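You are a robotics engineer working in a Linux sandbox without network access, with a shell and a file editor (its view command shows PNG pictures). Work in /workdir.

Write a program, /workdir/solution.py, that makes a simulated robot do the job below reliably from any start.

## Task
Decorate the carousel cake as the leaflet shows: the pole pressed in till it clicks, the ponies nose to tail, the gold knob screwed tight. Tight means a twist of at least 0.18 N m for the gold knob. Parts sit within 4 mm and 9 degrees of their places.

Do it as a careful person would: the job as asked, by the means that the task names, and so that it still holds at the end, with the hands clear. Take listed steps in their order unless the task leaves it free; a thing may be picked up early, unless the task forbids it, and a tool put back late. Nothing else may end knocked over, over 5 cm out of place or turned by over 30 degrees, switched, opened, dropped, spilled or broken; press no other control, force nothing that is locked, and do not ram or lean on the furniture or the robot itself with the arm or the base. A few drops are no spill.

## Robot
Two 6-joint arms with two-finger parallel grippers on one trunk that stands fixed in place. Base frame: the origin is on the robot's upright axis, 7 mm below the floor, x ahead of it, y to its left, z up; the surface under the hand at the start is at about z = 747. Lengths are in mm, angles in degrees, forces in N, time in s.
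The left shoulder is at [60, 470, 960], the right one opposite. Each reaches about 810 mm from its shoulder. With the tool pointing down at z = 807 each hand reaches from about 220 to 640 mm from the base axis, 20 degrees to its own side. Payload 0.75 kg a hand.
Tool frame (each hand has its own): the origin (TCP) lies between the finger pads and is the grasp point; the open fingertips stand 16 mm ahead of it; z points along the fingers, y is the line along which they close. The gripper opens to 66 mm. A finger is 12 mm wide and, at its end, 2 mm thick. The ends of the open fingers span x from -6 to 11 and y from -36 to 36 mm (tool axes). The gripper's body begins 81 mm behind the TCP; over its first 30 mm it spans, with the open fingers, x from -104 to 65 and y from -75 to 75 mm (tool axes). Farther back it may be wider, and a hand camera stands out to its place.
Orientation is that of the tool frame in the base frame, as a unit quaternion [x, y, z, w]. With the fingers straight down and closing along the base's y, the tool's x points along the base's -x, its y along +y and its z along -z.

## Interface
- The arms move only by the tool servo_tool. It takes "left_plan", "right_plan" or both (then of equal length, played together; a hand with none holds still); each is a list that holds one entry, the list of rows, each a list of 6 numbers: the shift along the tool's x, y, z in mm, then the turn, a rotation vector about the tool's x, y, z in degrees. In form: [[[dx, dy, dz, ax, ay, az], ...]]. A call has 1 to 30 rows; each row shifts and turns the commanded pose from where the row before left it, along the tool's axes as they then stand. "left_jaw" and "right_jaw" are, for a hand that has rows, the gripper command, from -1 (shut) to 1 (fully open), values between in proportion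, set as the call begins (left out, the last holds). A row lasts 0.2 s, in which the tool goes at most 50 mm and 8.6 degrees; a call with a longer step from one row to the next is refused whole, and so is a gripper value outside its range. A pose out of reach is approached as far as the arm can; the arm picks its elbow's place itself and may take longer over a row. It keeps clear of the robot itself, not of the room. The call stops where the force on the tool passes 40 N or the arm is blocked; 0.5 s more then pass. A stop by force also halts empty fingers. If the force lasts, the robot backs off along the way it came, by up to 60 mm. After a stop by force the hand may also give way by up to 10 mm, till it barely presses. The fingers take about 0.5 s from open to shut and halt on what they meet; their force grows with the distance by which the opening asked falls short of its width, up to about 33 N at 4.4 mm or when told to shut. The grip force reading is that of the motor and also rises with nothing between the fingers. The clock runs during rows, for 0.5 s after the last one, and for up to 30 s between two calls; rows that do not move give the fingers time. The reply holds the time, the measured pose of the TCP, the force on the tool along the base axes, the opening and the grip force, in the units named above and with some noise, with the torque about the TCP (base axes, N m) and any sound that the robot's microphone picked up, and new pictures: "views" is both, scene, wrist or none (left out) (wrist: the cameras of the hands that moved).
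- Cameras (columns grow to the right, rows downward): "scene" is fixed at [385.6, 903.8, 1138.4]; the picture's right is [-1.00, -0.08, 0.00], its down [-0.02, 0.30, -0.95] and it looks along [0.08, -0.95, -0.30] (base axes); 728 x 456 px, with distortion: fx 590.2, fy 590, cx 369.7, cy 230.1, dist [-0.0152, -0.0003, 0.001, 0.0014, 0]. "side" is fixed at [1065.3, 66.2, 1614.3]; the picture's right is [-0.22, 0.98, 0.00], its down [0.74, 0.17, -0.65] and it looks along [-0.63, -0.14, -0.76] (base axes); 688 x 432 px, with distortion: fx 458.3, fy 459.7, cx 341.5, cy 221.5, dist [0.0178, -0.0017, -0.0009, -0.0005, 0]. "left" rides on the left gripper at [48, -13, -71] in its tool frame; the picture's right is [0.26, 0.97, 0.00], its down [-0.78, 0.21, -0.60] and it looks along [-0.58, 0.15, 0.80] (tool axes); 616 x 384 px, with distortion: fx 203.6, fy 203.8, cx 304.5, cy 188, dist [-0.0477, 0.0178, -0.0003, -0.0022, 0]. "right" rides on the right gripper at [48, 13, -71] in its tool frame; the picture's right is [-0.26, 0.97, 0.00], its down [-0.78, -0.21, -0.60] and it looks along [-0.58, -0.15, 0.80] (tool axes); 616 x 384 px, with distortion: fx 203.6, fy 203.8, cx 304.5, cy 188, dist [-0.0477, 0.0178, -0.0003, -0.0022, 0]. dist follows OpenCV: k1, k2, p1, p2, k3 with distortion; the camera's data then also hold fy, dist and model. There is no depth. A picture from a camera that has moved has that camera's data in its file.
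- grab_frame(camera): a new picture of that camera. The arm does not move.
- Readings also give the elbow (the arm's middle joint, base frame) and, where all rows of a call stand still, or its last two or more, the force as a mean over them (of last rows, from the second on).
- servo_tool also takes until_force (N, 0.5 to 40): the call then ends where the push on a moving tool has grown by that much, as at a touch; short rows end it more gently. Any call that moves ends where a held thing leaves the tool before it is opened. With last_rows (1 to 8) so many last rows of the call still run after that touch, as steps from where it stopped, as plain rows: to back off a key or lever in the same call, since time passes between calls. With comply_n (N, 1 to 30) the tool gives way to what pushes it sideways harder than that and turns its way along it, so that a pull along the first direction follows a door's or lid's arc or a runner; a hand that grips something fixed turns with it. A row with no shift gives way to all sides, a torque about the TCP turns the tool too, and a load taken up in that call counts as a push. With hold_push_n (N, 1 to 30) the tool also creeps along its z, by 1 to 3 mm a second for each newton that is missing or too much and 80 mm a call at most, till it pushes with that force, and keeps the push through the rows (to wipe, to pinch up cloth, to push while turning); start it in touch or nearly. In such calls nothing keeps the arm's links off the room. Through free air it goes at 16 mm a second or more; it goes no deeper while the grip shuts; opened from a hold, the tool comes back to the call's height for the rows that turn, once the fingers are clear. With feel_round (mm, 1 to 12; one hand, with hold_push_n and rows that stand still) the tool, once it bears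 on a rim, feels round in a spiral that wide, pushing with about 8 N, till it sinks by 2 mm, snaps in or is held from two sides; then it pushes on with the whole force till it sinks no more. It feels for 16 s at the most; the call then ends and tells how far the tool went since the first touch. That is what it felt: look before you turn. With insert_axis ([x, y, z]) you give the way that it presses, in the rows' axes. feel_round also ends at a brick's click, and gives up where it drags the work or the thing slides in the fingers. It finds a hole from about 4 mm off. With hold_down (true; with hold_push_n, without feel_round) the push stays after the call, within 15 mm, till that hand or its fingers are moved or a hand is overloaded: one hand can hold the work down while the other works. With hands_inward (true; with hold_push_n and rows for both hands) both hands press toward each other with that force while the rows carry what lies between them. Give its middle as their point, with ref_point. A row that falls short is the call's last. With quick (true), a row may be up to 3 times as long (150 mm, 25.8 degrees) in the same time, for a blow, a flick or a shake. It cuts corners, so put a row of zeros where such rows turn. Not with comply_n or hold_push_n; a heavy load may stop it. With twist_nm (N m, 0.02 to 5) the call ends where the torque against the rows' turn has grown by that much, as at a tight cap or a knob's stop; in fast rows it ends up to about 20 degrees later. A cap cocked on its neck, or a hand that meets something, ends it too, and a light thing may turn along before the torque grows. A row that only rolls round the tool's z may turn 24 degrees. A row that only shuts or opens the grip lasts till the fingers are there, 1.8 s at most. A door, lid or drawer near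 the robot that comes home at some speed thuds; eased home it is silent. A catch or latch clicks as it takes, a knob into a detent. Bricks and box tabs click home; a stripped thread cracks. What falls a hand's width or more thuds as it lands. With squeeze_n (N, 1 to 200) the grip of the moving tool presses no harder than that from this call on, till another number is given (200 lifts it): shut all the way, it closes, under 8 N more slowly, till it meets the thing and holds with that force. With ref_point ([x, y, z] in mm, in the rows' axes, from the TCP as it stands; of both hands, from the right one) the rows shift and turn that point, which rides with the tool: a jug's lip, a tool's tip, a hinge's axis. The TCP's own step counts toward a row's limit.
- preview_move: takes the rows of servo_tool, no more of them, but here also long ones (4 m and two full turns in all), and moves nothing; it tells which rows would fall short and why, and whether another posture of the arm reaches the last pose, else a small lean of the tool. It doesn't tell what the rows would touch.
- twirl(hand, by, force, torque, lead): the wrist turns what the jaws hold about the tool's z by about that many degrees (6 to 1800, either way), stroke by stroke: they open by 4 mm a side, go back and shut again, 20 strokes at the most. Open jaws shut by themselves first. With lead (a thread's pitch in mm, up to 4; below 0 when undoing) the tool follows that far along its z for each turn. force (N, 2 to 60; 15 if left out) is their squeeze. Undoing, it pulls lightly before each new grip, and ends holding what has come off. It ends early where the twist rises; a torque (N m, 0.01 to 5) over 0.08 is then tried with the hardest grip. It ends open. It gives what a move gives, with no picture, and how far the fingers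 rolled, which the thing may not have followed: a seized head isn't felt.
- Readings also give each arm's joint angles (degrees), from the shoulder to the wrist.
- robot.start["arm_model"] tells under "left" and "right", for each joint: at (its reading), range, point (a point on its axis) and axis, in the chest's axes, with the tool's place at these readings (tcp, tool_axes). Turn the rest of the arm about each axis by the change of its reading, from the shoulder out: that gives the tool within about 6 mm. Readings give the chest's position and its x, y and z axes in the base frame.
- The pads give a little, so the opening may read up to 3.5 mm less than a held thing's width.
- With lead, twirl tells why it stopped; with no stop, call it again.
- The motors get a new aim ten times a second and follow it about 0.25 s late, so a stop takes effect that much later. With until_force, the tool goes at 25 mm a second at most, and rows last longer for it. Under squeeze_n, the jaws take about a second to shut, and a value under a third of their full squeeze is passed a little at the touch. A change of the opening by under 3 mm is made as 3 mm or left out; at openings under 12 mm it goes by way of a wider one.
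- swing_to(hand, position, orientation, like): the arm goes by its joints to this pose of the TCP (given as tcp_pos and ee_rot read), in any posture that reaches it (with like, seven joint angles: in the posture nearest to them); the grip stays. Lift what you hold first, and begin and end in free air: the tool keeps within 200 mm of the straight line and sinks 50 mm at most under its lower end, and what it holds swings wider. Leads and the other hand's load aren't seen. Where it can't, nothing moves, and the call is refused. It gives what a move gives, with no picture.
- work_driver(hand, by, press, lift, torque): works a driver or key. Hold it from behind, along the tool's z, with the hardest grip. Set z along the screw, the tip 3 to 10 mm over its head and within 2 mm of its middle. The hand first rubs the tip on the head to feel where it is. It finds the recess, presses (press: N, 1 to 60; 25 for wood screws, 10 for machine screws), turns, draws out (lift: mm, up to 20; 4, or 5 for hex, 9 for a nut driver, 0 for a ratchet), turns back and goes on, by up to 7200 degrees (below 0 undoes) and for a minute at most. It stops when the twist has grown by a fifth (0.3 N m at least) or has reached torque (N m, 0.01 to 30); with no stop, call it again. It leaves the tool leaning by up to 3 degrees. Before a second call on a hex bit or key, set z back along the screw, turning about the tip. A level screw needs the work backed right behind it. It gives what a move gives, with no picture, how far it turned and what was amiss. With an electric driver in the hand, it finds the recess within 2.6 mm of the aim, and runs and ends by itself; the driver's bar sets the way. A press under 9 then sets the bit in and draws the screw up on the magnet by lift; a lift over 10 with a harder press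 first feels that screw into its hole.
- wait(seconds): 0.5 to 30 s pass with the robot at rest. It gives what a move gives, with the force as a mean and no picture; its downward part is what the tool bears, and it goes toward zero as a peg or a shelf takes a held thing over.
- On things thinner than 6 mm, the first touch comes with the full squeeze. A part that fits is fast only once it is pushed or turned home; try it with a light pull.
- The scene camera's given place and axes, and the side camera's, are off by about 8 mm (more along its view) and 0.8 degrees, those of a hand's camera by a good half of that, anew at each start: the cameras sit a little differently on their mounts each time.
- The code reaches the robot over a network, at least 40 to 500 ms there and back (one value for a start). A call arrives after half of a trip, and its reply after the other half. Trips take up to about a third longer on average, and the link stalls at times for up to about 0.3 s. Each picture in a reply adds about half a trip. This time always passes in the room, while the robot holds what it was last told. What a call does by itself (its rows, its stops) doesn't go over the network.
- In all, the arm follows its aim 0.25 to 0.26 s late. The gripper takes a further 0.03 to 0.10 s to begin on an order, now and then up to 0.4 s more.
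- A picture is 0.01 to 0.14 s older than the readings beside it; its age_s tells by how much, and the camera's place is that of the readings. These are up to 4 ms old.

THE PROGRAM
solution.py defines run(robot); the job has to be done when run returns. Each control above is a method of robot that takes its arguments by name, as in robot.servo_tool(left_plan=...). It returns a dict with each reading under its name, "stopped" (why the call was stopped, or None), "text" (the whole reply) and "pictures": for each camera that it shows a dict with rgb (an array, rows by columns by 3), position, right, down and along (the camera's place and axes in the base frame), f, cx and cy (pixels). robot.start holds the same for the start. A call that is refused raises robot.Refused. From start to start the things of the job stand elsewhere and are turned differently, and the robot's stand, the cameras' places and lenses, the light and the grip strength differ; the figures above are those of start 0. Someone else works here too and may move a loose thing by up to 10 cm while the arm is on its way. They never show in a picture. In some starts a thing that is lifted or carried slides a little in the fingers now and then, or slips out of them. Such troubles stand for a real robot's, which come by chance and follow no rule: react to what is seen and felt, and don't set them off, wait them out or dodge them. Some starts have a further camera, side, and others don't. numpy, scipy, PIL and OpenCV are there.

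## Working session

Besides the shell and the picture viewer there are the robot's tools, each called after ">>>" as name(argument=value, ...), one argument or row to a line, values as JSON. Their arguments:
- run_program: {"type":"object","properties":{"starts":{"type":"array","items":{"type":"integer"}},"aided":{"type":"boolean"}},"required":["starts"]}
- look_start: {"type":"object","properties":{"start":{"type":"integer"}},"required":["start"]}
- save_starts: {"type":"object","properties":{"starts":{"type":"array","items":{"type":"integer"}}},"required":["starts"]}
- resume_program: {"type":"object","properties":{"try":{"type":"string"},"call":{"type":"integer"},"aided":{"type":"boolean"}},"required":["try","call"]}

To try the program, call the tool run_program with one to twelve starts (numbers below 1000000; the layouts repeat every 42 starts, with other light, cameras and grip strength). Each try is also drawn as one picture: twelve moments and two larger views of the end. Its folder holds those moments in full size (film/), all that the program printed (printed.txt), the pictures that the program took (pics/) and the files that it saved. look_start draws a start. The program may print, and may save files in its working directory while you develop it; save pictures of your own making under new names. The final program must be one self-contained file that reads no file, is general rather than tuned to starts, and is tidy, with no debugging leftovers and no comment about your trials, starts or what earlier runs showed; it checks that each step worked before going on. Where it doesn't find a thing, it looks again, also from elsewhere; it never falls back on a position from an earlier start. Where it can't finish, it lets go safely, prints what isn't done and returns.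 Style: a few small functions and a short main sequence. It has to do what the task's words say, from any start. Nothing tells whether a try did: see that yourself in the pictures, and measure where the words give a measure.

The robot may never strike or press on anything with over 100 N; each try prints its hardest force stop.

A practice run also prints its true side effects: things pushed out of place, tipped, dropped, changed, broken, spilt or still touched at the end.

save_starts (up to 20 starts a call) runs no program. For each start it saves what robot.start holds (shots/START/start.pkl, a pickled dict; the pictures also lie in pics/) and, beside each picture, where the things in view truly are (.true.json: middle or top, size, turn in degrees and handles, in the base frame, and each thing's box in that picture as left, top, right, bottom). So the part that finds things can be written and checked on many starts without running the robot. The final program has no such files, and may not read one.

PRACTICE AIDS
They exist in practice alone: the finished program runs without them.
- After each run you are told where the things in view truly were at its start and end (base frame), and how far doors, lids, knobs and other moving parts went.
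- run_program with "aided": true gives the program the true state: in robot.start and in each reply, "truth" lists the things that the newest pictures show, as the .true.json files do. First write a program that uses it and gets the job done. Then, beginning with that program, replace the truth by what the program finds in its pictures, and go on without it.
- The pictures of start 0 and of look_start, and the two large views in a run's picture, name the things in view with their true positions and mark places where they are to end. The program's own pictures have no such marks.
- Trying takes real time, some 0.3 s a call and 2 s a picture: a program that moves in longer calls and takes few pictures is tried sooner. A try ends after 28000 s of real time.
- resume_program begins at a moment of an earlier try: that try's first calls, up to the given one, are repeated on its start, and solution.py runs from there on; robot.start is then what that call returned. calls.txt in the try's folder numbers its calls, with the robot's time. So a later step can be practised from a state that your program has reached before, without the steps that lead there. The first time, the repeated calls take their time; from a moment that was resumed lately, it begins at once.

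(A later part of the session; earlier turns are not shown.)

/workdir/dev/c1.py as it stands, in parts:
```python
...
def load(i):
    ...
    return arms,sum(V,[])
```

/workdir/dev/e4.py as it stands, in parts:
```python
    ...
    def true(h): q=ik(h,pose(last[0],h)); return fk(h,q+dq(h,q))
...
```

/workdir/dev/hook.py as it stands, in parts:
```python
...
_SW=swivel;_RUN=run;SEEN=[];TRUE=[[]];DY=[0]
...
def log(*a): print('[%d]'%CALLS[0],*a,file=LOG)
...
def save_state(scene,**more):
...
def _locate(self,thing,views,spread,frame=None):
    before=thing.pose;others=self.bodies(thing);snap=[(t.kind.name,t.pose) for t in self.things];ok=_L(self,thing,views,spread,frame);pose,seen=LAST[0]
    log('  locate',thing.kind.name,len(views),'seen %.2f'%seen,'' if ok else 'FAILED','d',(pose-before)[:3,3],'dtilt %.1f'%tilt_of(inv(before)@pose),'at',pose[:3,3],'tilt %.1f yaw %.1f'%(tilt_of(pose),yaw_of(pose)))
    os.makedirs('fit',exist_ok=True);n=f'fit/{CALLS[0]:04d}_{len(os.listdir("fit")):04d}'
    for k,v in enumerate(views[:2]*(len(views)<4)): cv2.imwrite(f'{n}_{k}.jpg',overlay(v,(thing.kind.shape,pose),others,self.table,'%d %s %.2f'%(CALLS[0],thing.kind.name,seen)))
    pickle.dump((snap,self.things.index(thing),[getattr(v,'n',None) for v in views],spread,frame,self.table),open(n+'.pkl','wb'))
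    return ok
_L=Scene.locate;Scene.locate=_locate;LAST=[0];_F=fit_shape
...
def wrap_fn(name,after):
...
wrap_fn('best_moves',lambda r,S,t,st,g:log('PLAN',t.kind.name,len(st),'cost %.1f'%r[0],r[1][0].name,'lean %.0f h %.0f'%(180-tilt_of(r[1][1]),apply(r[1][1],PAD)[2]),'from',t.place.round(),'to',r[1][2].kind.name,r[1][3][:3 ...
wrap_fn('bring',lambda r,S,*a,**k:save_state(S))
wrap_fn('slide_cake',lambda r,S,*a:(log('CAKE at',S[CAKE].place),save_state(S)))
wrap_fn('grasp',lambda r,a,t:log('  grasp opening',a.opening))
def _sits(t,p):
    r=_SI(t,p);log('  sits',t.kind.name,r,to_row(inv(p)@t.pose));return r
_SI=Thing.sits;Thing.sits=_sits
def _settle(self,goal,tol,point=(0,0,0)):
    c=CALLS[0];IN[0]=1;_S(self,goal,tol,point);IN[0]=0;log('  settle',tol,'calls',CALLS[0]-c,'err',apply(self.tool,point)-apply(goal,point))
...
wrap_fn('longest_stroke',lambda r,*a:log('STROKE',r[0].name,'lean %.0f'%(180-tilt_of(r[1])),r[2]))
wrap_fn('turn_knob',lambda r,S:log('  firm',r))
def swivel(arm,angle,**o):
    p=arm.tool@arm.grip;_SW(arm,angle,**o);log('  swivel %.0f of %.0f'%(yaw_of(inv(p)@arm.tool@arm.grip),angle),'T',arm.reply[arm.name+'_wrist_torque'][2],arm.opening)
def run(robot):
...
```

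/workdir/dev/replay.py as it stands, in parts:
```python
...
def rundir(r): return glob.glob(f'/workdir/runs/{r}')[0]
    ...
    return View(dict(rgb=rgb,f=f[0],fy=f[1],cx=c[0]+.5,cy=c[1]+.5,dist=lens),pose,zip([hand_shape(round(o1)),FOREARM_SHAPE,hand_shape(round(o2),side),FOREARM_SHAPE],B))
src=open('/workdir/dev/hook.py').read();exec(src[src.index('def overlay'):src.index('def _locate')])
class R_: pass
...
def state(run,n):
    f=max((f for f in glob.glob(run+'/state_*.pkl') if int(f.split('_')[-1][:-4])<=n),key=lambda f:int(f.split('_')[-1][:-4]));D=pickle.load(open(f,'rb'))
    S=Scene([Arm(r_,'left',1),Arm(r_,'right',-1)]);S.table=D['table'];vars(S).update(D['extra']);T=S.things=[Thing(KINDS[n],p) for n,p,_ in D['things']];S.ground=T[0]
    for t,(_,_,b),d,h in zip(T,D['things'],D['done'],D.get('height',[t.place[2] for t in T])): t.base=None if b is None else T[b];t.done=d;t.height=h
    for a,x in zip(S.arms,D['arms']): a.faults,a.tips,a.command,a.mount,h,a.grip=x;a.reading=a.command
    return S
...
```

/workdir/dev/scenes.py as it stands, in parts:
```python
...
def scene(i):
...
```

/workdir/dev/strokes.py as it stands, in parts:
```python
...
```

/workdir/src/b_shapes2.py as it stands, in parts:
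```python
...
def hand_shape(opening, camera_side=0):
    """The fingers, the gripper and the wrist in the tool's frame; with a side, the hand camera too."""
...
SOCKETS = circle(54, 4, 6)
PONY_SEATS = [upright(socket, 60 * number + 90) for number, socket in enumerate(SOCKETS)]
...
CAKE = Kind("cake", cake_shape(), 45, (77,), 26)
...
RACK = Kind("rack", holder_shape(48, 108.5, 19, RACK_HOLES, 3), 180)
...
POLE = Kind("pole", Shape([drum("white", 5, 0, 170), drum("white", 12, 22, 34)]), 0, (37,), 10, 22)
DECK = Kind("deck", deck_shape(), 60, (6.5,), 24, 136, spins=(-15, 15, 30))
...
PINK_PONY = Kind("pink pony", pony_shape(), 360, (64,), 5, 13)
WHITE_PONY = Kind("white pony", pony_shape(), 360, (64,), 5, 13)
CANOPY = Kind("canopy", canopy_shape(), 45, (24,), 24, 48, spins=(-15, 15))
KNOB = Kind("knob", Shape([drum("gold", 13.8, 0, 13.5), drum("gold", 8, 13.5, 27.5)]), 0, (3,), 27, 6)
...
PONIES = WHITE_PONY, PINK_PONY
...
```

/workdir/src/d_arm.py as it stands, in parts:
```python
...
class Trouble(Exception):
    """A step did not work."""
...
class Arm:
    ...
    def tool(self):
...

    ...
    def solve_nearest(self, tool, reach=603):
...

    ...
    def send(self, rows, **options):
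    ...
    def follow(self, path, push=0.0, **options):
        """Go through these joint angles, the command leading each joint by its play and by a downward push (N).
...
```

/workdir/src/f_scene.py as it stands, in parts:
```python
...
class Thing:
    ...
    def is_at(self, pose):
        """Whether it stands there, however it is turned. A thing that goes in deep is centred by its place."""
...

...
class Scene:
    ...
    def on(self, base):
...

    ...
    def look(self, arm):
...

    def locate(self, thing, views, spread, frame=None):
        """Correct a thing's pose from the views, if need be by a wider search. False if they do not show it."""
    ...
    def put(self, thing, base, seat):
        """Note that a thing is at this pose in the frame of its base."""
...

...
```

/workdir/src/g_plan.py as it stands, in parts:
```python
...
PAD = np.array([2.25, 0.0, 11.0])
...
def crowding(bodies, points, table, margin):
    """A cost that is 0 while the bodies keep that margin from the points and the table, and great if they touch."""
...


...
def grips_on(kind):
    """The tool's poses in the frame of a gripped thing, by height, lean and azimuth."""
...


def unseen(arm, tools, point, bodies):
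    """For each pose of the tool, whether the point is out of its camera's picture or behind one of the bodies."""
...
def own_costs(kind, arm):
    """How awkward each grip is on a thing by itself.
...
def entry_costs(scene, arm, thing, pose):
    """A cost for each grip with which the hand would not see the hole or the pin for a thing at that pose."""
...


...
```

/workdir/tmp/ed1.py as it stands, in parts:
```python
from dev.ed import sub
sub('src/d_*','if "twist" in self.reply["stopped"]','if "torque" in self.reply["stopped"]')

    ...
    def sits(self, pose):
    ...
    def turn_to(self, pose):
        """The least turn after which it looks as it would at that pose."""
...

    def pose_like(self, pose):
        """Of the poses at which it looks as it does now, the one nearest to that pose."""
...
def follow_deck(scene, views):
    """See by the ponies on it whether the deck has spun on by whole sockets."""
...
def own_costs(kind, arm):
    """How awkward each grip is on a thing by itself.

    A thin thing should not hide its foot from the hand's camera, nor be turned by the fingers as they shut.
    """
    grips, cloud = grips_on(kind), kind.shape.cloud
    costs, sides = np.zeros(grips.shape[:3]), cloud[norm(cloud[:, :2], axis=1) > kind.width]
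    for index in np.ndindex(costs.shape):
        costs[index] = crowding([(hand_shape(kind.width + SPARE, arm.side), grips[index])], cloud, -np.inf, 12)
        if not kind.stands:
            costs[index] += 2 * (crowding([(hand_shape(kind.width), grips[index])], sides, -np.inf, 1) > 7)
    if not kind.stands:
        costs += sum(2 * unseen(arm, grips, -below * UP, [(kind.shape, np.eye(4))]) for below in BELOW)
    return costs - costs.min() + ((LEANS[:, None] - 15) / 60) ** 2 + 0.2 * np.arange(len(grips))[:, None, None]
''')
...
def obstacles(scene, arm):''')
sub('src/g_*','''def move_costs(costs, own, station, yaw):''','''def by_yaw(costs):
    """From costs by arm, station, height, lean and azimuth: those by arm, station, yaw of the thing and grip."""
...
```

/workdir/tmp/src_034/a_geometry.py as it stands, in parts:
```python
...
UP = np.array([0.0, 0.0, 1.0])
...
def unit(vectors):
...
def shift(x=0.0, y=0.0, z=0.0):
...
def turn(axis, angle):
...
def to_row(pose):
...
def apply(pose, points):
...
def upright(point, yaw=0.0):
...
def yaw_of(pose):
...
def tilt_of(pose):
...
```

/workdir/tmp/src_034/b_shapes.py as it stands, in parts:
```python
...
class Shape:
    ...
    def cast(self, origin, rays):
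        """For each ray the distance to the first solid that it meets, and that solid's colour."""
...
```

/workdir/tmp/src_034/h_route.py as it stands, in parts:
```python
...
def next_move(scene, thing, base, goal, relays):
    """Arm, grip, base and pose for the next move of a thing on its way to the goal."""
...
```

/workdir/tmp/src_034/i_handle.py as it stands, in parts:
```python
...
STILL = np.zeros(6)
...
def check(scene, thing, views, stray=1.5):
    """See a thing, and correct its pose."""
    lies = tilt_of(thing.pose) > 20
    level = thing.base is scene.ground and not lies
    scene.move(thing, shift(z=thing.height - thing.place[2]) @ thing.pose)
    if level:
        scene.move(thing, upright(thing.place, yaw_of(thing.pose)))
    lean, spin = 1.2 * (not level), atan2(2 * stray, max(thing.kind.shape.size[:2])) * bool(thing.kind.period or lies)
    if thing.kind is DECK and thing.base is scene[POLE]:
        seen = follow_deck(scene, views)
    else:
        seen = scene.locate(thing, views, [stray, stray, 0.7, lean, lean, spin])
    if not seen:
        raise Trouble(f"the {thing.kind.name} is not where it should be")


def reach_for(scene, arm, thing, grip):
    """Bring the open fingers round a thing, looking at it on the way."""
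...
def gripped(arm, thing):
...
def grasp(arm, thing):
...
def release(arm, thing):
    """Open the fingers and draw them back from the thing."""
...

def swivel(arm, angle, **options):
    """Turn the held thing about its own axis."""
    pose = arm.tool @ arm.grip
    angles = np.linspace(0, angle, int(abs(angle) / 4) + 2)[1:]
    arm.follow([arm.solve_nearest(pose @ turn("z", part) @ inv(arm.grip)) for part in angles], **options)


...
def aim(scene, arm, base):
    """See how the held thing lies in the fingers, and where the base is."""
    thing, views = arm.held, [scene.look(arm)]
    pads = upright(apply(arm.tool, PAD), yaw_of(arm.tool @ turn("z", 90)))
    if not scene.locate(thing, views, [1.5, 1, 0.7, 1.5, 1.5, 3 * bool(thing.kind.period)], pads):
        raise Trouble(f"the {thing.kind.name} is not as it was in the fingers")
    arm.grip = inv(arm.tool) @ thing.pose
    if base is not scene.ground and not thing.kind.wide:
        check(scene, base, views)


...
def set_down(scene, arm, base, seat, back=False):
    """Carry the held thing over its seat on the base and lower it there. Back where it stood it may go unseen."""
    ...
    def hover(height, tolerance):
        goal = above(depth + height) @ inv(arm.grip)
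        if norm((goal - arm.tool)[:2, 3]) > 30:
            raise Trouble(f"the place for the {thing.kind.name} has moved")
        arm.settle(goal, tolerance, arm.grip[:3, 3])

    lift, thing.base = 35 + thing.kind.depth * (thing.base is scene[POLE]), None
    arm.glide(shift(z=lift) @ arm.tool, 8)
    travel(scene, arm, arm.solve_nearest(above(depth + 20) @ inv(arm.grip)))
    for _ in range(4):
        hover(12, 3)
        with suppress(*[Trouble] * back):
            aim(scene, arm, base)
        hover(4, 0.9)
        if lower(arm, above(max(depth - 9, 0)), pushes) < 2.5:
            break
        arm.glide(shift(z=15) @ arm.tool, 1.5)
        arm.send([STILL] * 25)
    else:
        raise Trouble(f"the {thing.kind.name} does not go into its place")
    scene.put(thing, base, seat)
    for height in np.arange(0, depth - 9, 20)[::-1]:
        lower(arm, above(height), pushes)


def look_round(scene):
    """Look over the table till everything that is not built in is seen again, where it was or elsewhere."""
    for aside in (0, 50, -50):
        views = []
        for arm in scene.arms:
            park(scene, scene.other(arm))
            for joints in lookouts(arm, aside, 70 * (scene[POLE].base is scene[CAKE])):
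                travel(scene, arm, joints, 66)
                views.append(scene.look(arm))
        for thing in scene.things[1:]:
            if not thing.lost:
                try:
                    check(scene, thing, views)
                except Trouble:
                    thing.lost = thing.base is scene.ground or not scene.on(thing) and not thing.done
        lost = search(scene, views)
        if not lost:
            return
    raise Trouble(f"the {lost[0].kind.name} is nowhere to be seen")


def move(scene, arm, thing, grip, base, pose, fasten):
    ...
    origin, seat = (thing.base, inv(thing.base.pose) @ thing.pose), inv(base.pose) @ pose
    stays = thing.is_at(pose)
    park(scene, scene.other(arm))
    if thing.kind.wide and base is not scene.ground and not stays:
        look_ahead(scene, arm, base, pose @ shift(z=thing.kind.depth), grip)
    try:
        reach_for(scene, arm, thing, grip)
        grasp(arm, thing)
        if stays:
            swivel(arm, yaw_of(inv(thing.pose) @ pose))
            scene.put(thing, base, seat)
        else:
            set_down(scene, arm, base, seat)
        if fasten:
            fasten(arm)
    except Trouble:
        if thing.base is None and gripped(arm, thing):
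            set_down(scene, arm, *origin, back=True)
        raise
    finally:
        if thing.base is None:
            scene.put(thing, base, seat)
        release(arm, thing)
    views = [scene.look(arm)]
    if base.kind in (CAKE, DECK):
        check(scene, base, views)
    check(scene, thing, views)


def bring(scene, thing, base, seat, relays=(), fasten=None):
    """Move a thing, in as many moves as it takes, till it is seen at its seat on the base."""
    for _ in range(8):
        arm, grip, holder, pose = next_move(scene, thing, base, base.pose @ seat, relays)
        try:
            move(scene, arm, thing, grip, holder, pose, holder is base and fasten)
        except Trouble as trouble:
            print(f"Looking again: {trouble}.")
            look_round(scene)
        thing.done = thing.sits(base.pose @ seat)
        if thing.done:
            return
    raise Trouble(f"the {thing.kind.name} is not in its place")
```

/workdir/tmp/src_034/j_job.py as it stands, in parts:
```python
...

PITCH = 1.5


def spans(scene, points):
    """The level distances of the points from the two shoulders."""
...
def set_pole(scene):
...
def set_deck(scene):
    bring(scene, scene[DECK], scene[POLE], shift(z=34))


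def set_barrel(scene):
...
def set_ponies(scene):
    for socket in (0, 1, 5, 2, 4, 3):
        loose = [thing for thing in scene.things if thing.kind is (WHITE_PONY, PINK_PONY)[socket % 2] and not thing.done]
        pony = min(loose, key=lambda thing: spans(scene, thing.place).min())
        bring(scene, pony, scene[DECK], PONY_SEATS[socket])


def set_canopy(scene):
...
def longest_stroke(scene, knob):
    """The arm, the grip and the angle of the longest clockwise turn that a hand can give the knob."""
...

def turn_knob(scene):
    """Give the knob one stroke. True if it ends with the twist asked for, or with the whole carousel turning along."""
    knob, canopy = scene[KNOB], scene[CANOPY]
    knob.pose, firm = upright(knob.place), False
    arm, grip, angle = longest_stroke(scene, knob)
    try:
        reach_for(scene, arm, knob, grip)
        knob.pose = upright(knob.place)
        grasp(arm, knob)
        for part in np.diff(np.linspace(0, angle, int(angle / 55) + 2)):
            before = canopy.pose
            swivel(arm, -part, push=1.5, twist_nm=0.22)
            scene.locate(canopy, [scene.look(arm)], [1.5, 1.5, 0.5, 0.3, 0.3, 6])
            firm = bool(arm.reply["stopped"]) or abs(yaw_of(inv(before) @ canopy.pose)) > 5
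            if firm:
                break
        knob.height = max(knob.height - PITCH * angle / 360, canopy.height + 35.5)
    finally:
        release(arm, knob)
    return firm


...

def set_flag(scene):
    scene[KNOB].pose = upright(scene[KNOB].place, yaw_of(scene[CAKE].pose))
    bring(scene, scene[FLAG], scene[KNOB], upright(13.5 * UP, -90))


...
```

```bash
cd /workdir && python - <<'EOF'
s=open('tmp/ed1.py').read()
s="from dev.ed import sub\n"+s[s.index("sub('src/g_*','''def move_costs"):].replace("src/g_*","src/h_*")
exec(s)
sub('src/g_*','''    A thin thing should not hide its foot from the hand's camera, nor be turned by the fingers as they shut.
''','''    A thin thing should not hide its foot and its hole from the camera, nor be turned by the fingers as they shut.
''')
sub('src/g_*','''            costs[index] += 2 * (crowding([(hand_shape(kind.width), grips[index])], sides, -np.inf, 1) > 7)
    if not kind.stands:
        costs += sum(2 * unseen(arm, grips, -below * UP, [(kind.shape, np.eye(4))]) for below in BELOW)
''','''            eye = (grips[index] @ arm.mount)[:3, 3]
            costs[index] += 2 * (kind.shape.cast(eye, unit(np.outer([3, -12], UP) - eye))[0] < norm(eye) - 18).sum()
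            costs[index] += 2 * (crowding([(hand_shape(kind.width), grips[index])], sides, -np.inf, 1) > 7)
''')

# handling
sub('src/i_*','''    if thing.kind is DECK and thing.base is scene[POLE]:
        seen = follow_deck(scene, views)
    else:
        seen = scene.locate(thing, views, [stray, stray, 0.7, lean, lean, spin])
    if not seen:
''','''    if not scene.locate(thing, views, [stray, stray, 0.7, lean, lean, max(spin, 4 * bool(thing.kind.spins))]):
''')
sub('src/i_*','''def swivel(arm, angle, **options):
    """Turn the held thing about its own axis."""
    pose = arm.tool @ arm.grip
    angles = np.linspace(0, angle, int(abs(angle) / 4) + 2)[1:]
    arm.follow([arm.solve_nearest(pose @ turn("z", part) @ inv(arm.grip)) for part in angles], **options)
''','''def swivel(arm, pose, angle, **options):
    """Turn the held thing from a pose about its own axis."""
    angles = np.linspace(0, angle, int(abs(angle) / 4) + 2)[1:]
    arm.follow([arm.solve_nearest(tool) for tool in pose @ turn("z", angles) @ inv(arm.grip)], **options)
''')
sub('src/i_*','''    """See how the held thing lies in the fingers, and where the base is."""
    thing, views = arm.held, [scene.look(arm)]
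    pads = upright(apply(arm.tool, PAD), yaw_of(arm.tool @ turn("z", 90)))
    if not scene.locate(thing, views, [1.5, 1, 0.7, 1.5, 1.5, 3 * bool(thing.kind.period)], pads):
        raise Trouble(f"the {thing.kind.name} is not as it was in the fingers")
    arm.grip = inv(arm.tool) @ thing.pose
    if base is not scene.ground and not thing.kind.wide:
        check(scene, base, views)
''','''    """See where the base is, and how the held thing lies in the fingers. False if that does not show."""
    thing, views = arm.held, [scene.look(arm)]
    if not gripped(arm, thing):
        raise Trouble(f"the {thing.kind.name} has left the fingers")
    pads = upright(apply(arm.tool, PAD), yaw_of(arm.tool @ turn("z", 90)))
    seen = scene.locate(thing, views, [1.5, 1, 0.7, 1.5, 1.5, 3 * bool(thing.kind.period)], pads)
    arm.grip = inv(arm.tool) @ thing.pose
    if base is not scene.ground and not thing.kind.wide:
        check(scene, base, views)
    return seen
''')
sub('src/i_*','''    for _ in range(4):
        hover(12, 3)''','''    for _ in range(1 if base.kind is DECK and not back else 4):   # a miss may set the deck spinning
        hover(12, 3)''')
sub('src/i_*','''        arm.send([STILL] * 25)
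''','')
sub('src/i_*','''def look_round(scene):''','''def straighten(scene, arm, base, seat):
    """Turn the held thing, which should stand at its seat on the base, till it faces as the seat does."""
    thing = arm.held
    for _ in range(3):
        seen = aim(scene, arm, base) or thing.kind not in PONIES
        if not (seen and thing.is_at(base.pose @ seat)) and not thing.kind.wide:
            thing.base = None
            raise Trouble(f"the {thing.kind.name} stands beside its place")
        angle = yaw_of(inv(thing.pose) @ base.pose @ seat)
        if abs(angle) > 1:
            swivel(arm, arm.tool @ arm.grip, angle)
        if abs(angle) < 10:
            break
    scene.put(thing, base, seat)


def look_round(scene):''')
sub('src/i_*','''                    check(scene, thing, views)
                except Trouble:''','''                    check(scene, thing, views)
                    if thing.kind is DECK and scene.on(thing):
                        follow_deck(scene, views)
                except Trouble:''')
sub('src/i_*','''        if stays:
            swivel(arm, yaw_of(inv(thing.pose) @ pose))
            scene.put(thing, base, seat)
        else:
            set_down(scene, arm, base, seat)
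''','''        if not stays:
            set_down(scene, arm, base, seat)
        if stays or thing.kind.period == 360:
            straighten(scene, arm, base, seat)
''')
sub('src/i_*','''    if base.kind in (CAKE, DECK):
        check(scene, base, views)
''','''    if base.kind in (CAKE, DECK):
        with suppress(Trouble):
            check(scene, base, views)
''')
sub('src/i_*','for _ in range(8):','for attempt in range(10):')
sub('src/i_*','''        thing.done = thing.sits(base.pose @ seat)
''','''        slack = 2.5 + attempt if thing.kind in PONIES else 5 + attempt
        thing.done = thing.is_at(base.pose @ seat) and abs(thing.turn_to(base.pose @ seat)) < slack
''')

# job
sub('src/j_*','''    bring(scene, scene[DECK], scene[POLE], shift(z=34))
''','''    bring(scene, scene[DECK], scene[POLE], shift(z=34))
    scene[DECK].pose = scene[DECK].pose_like(scene[POLE].pose)
''')
sub('src/j_*','''    for socket in (0, 1, 5, 2, 4, 3):
        loose = [thing for thing in scene.things if thing.kind is (WHITE_PONY, PINK_PONY)[socket % 2] and not thing.done]
        pony = min(loose, key=lambda thing: spans(scene, thing.place).min())
        bring(scene, pony, scene[DECK], PONY_SEATS[socket])
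''','''    """Fill the sockets, the farthest from the rack first, so that ponies can change hands in the nearer ones."""
    deck = scene[DECK]
    order = list(np.argsort(-norm(apply(deck.pose, SOCKETS) - scene[RACK].place + [200, 0, 0], axis=1)))
    while order:
        socket = order.pop(0)
        loose = [thing for thing in scene.things if thing.kind is PONIES[socket % 2] and not thing.done]
        pony = min(loose, key=lambda thing: spans(scene, thing.place).min())
        bring(scene, pony, deck, PONY_SEATS[socket], [PONY_SEATS[relay] for relay in order[-3:]])
''')
s=open('src/j_job.py').read()
s=s[:s.index('def turn_knob')]+'''def turn_knob(scene, last):
    """Give the knob one stroke. True if it ends with the twist asked for, or with the whole carousel turning along."""
    knob, canopy = scene[KNOB], scene[CANOPY]
    knob.pose, seated, firm = upright(knob.place), canopy.height + 35.3, False
    arm, grip, angle = longest_stroke(scene, knob)
    try:
        reach_for(scene, arm, knob, grip)
        pose = knob.pose = upright(knob.place)
        grasp(arm, knob)
        canopy_turn(scene, arm)
        while angle > 5 and not firm:
            part = min(angle, np.clip((knob.height - seated) / PITCH * 360, 24 if last else 14, 55))
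            swivel(arm, pose, -part, push=1.5, twist_nm=TIGHT)
            pose, angle = pose @ turn("z", -part), angle - part
            knob.height = max(knob.height - PITCH * part / 360, seated)
            firm = bool(arm.reply["stopped"]) or canopy_turn(scene, arm) > (6 if last else 1.5)
    finally:
        release(arm, knob)
    return firm


def screw_knob(scene):
    knob, firm_strokes = scene[KNOB], 0
    bring(scene, knob, scene[CANOPY], shift(z=41))
    for _ in range(40):
        try:
            firm_strokes = firm_strokes + 1 if turn_knob(scene, last=firm_strokes > 0) else 0
        except Trouble as trouble:
            print(f"Looking again: {trouble}.")
            look_round(scene)
        if firm_strokes >= 2 and norm(knob.place - scene[CANOPY].place) < 38:
            return
    raise Trouble("the knob does not get tight")


'''+s[s.index('def set_flag'):]
s=s.replace('def turn_knob','''def canopy_turn(scene, arm):
    """How far the canopy has turned clockwise since it was last seen."""
    canopy, before = scene[CANOPY], scene[CANOPY].pose
    scene.locate(canopy, [scene.look(arm)], [1.5, 1.5, 0.5, 0.3, 0.3, 5])
    return abs(canopy.turn_to(before))


def turn_knob''',1).replace(' clockwise since',' since').replace('PITCH = 1.5\n','PITCH, TIGHT = 1.5, 0.21\n')
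open('src/j_job.py','w').write(s)

# hook
sub('dev/hook.py','''def _sits(t,p):
    r=_SI(t,p);log('  sits',t.kind.name,r,to_row(inv(p)@t.pose));return r
_SI=Thing.sits;Thing.sits=_sits
''','''wrap_fn('move',lambda r,S,a,t,g,b,p,f:log('  moved',t.kind.name,to_row(inv(p)@t.pose)))
''')
sub('dev/hook.py',"wrap_fn('bring',lambda r,S,*a,**k:save_state(S))","wrap_fn('bring',lambda r,S,t,b,s,*a,**k:(log('DONE',t.kind.name,to_row(inv(b.pose@s)@t.pose)),save_state(S)))")
sub('dev/hook.py',"lambda r,S:log('  firm',r))","lambda r,S,last:log('  firm',r))\nwrap_fn('canopy_turn',lambda r,S,a:log('  canopy turned %.1f'%r))")
sub('dev/hook.py',"def swivel(arm,angle,**o):\n    p=arm.tool@arm.grip;_SW(arm,angle,**o)","def swivel(arm,pose,angle,**o):\n    p=arm.tool@arm.grip;_SW(arm,pose,angle,**o)")
sub('dev/hook.py',"ok=_L(self,thing,views,spread,frame);pose,seen=LAST[0]","SEEN.clear();ok=_L(self,thing,views,spread,frame);pose,seen=thing.pose if ok else LAST[0][0],max(SEEN)")
EOF
./build.sh dev/hook.py; sed -n 1,60p src/h_route.py | head -5; cat dev/p3.py | head -40
```

```text
1652 solution.py


def free_spots(scene, thing):
    """Poses on the table, clear of everything else, at which a thing can change hands."""
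    room = KDTree(scene.cloud(thing)[:, :2]).query(scene.spots[:, :2])[0] - thing.kind.shape.size[0] / 2
import sys;sys.path.insert(0,'.')
from dev.scenes import *
COST=[0];_B=L.best_moves
def bm(*a): r=_B(*a);COST[0]=r[0];return r
L.best_moves=bm
def sim(S,t,G,label):
    o=''
    for n in range(5):
        try: arm,grip,base,pose=L.next_move(S,t,S[CAKE],G)
        except Trouble: o+='FAIL%.0f'%COST[0];break
        if n==0: o+='%.0f'%COST[0]
        sw=norm(pose[:3,3]-t.place)<3;o+=(arm.name[0] if sw else arm.name[0].upper())
        if t.kind.depth>3: o+='%d'%round(180-tilt_of(grip))
        t.pose=pose
        if norm(pose[:3,3]-G[:3,3])<1 and (not t.kind.period or abs(wrap(yaw_of(inv(G)@pose),t.kind.period))<1): break
    t.pose=G;t.base=S[CAKE];print(label+':'+o,end=' ',flush=True)
if __name__=='__main__':
  for i in map(int,sys.argv[1:]):
    S=scene(i);c=S[CAKE];C0=c.pose;t0=time.time();print(i,C0[:2,3].round(),end=' ')
    for k in (3,4,5,2,0,7,1,6):
        if k==0: S.move(c,shift(max(350-C0[0,3],-150))@C0)
        m=min((t for t in S.things if t.kind is (YELLOW_MERINGUE,PINK_MERINGUE)[k%2] and not t.base),key=lambda t:norm(t.place-C0[:3,3]+[200,0,0]))
        sim(S,m,c.pose@shift(*RINGS[k]),'m%d'%k)
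    S.move(c,shift(-30)@C0);C=c.pose
    for kind,z in((POLE,68),(DECK,102),(BARREL,118),(PINK_PONY,0),(CANOPY,190),(KNOB,226),(FLAG,240)):
        if kind is PINK_PONY:
            for k in (0,1,5,2,4,3):
                P=[t for t in S.things if 'pony' in t.kind.name and t.base is not c];sim(S,min(P,key=lambda t:t.place[0]),C@shift(z=102)@upright(SOCKETS[k],60*k+90),'p%d'%k)
        else: sim(S,S[kind],C@shift(z=z)@turn('z',-90*(kind is FLAG)),kind.name)
    print('%.0fs'%(time.time()-t0))
```

```bash
cd /workdir && grep "DECK truly" runs/034*14/log.txt | head -4 | tr '\n' ' '; for r in 15 16 17; do python dev/strokes.py "034*$r*" 17 | cut -c1-110 | tail -13; done; python - <<'EOF'
import pickle,glob,json
for r in range(13,18):
    T=pickle.load(open(f'/workdir/runs/034_start{r}/truth_end.pkl','rb'));c=[t for t in T if 'cake' in t['name']][0]
    f=glob.glob(f'/workdir/shots/{r}/pics/*scene*.true.json')[0];J=json.load(open(f));J=J if isinstance(J,list) else J.get('things',J)
    print(r,c['centre'],c['yaw'],[(t['centre'],t['yaw']) for t in J if 'cake' in t['name']])
EOF
```

```text
[439] DECK truly -124 [534] DECK truly -127 [773] DECK truly -160 [838] DECK truly -165 728 r42: 44/T0.1 45/T0.16 44/T0.23
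743 r42: 45/T0.15 45/T0.13 45/T0.15
757 r42: 45/T0.11 45/T0.17 45/T0.18
772 r42: 45/T0.09 45/T0.15 45/T0.17
787 r42: 44/T0.09 45/T0.2 44/T0.26
802 r49: 47/T0.2 48/T0.17 47/T0.23
817 r49: 53/T0.09 53/T0.07
833 r49: 47/T0.1 47/T0.24 46/T0.3
852 r42: 38/T0.09 38/T0.14 38/T0.19
871 r28: 40/T0.12 40/T0.2 40/T0.2
889 r35: 52/T0.13 52/T0.21
900 r49: [deck -134] 40/T0.11
911 r35: [deck -150] 37/T0.14
782 l0: 54/T0.11 53/T0.15 53/T0.16 53/T0.12 53/T0.1 53/T0.15
802 l0: 53/T0.15 53/T0.13 53/T0.14 53/T0.1 53/T0.16 53/T0.11
822 l0: 53/T0.14 53/T0.12 53/T0.24 [deck 142] 53/T0.14
839 l0: STOP3 ponies STOP 4 0 -2 2 -5 0
892 l0: [deck 138] STOP3 ponies STOP -4 1 4 1 0 0
944 l0: [deck 134] STOP3 ponies STOP 1 2 2 6 1 -4
996 l0: STOP3 ponies STOP 2 6 0 -5 2 -1
1047 l0: [deck 131] STOP3 ponies STOP 2 6 1 -6 3 -1
1100 l0: STOP3 ponies STOP 0 -7 1 -2 2 8 STOP
1152 l0: [deck 128] STOP3 ponies STOP 2 -2 3 9 1 -7 STOP
1203 l0: [deck 116] STOP6 ponies STOP 3 -10 1 8 3 11
1256 l0: [deck 108] STOP8 ponies STOP 3 -1 3 12 1 -10
1309 l0: [deck 79] 54/T0.15
736 r49: 49/T0.13 50/T0.16 50/T-0.01
752 r49: 50/T0.12 50/T0.18 50/T-0.01
768 r42: 40/T0.08 40/T0.17 40/T0.03
786 r42: 50/T0.13 50/T0.16 50/T0.17
802 r42: 50/T0.12 50/T0.12 49/T0.15
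816 r42: 45/T0.11 45/T0.13 45/T0.16
830 r42: 45/T0.13 46/T0.15 46/T0.09
848 r49: [deck -116] STOP13 ponies STOP -4 -3 -1 0 -2 3 STOP
904 r42: STOP ponies STOP -3 0 -4 4 -1 -3
965 r42: [deck -120] STOP3 ponies STOP 0 -4 -2 -2 5 0
1022 r42: [deck -135] STOP7 ponies STOP -3 0 -4 6 2 -3
1084 r49: [deck -160] STOP12 ponies STOP -5 -1 5 -4 2 -4
2963 r42: [deck -57] STOP10 ponies STOP -13 12 -14 15 -6 -2 STOP
13 [468.0, 20.0, 793.0] 178.0 [([494.0, 36.0, 793.0], 179.0)]
14 [435.0, -76.0, 777.0] -95.0 [([460.0, -101.0, 777.0], -95.0)]
15 [460.0, -57.0, 794.0] -98.0 [([495.0, -78.0, 794.0], -98.0)]
16 [372.0, 24.0, 787.0] -90.0 [([414.0, 40.0, 787.0], -88.0)]
17 [461.0, -41.0, 786.0] -86.0 [([488.0, -27.0, 786.0], -87.0)]
```

```bash
cd /workdir && cat > dev/p4.py <<'EOF'
import sys;sys.path.insert(0,'.')
from dev.replay import *
COST=[0];_B=L.best_moves
def bm(*a): r=_B(*a);COST[0]=r[0];return r
L.best_moves=bm
def bring(S,t,base,seat,relays=(),fasten=None):
    o='';G=base.pose@seat
    for n in range(5):
        try: arm,grip,b,pose=L.next_move(S,t,base,G,relays)
        except Trouble: o+='FAIL%.0f'%COST[0];break
        if n==0: o+='%.0f'%COST[0]
        sw=t.is_at(pose);o+=(arm.name[0] if sw else arm.name[0].upper())+'%d'%round(180-tilt_of(grip))
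        g=np.abs(grips_on(t.kind)-grip).sum((-1,-2))<1e-6
        if not sw and entry_costs(S,arm,t,pose)[g].any(): o+='!'
        o+='(%.0f)'%own_costs(t.kind,arm)[g][0]
        S.put(t,b,inv(b.pose)@pose)
        if t.is_at(G) and abs(t.turn_to(G))<4: break
    S.put(t,base,seat);t.done=True;print(t.kind.name[:4]+':'+o,end=' ',flush=True)
L.bring=bring
for r in sys.argv[1:]:
    run=rundir(r);N=sorted(int(f.split('_')[-1][:-4]) for f in glob.glob(run+'/state_*'))
    S=next(S for S in (state(run,n) for n in N) if sum(t.done for t in S.things)==8);t0=time.time();print(r,end=' ')
    S.arms[0].heard='snap'
    L.set_pole(S);L.set_deck(S);L.set_barrel(S);L.set_ponies(S);L.set_canopy(S);bring(S,S[KNOB],S[CANOPY],shift(z=41));L.set_flag(S);print('%.0fs'%(time.time()-t0))
EOF
python dev/p4.py '034*12' '034*13' '034*14' > tmp/o1 2>&1 & python dev/p4.py '034*15' '034*16' '034*17' > tmp/o2 2>&1; wait; cat tmp/o1 tmp/o2
```

```text
034*12 pole:3L49(1) deck:4L28(0) barr:3R35(0) pink:5R21(0)L21(0) whit:3R35(0) whit:4R35(0) pink:3R21(0) pink:3R21(0) whit:3R21(0) cano:3L28(0) knob:7L49(0) flag:3L35(0) 15s
034*13 pole:4L28(1) deck:4L28(0) barr:3R35(0) pink:5R21(0)L21(0) whit:3R35(0) whit:3R35(0) pink:3R21(0) pink:3R21(0) whit:3R21(0) cano:3L28(0) knob:4L28(0) flag:4L49(1) 12s
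034*14 pole:3L49(1) deck:4L42(0) barr:3R14(0) pink:3R35(0) whit:3R14(0) whit:3R14(0) pink:3R14(0) pink:3R14(0) whit:3R14(0) cano:3L42(0) knob:5L42(0) flag:3L42(1) 10s
034*15 pole:3L49(1) deck:5L42(1) barr:3R28(0) pink:6R35(0) whit:3R28(0) whit:3R28(0) pink:3R21(0) pink:3R14(0) whit:3R21(0) cano:3L42(0) knob:4L42(0) flag:4L49(1) 10s
034*16 pole:3L49(1) deck:4L28(0) barr:3R21(0) pink:4R35(0) whit:3R28(0) whit:3R21(0) pink:3R21(0) pink:3R14(0) whit:3R21(0) cano:3L21(0) knob:3L14(0) flag:3L21(0) 12s
034*17 pole:3L49(1) deck:4L42(0) barr:4R42(0) pink:5R35(0) whit:3R21(0) whit:5r21(0)R28(0) pink:3R21(0) pink:3R21(0) whit:3R28(0) cano:3L35(0) knob:5L35(0) flag:3L42(0) 9s
```

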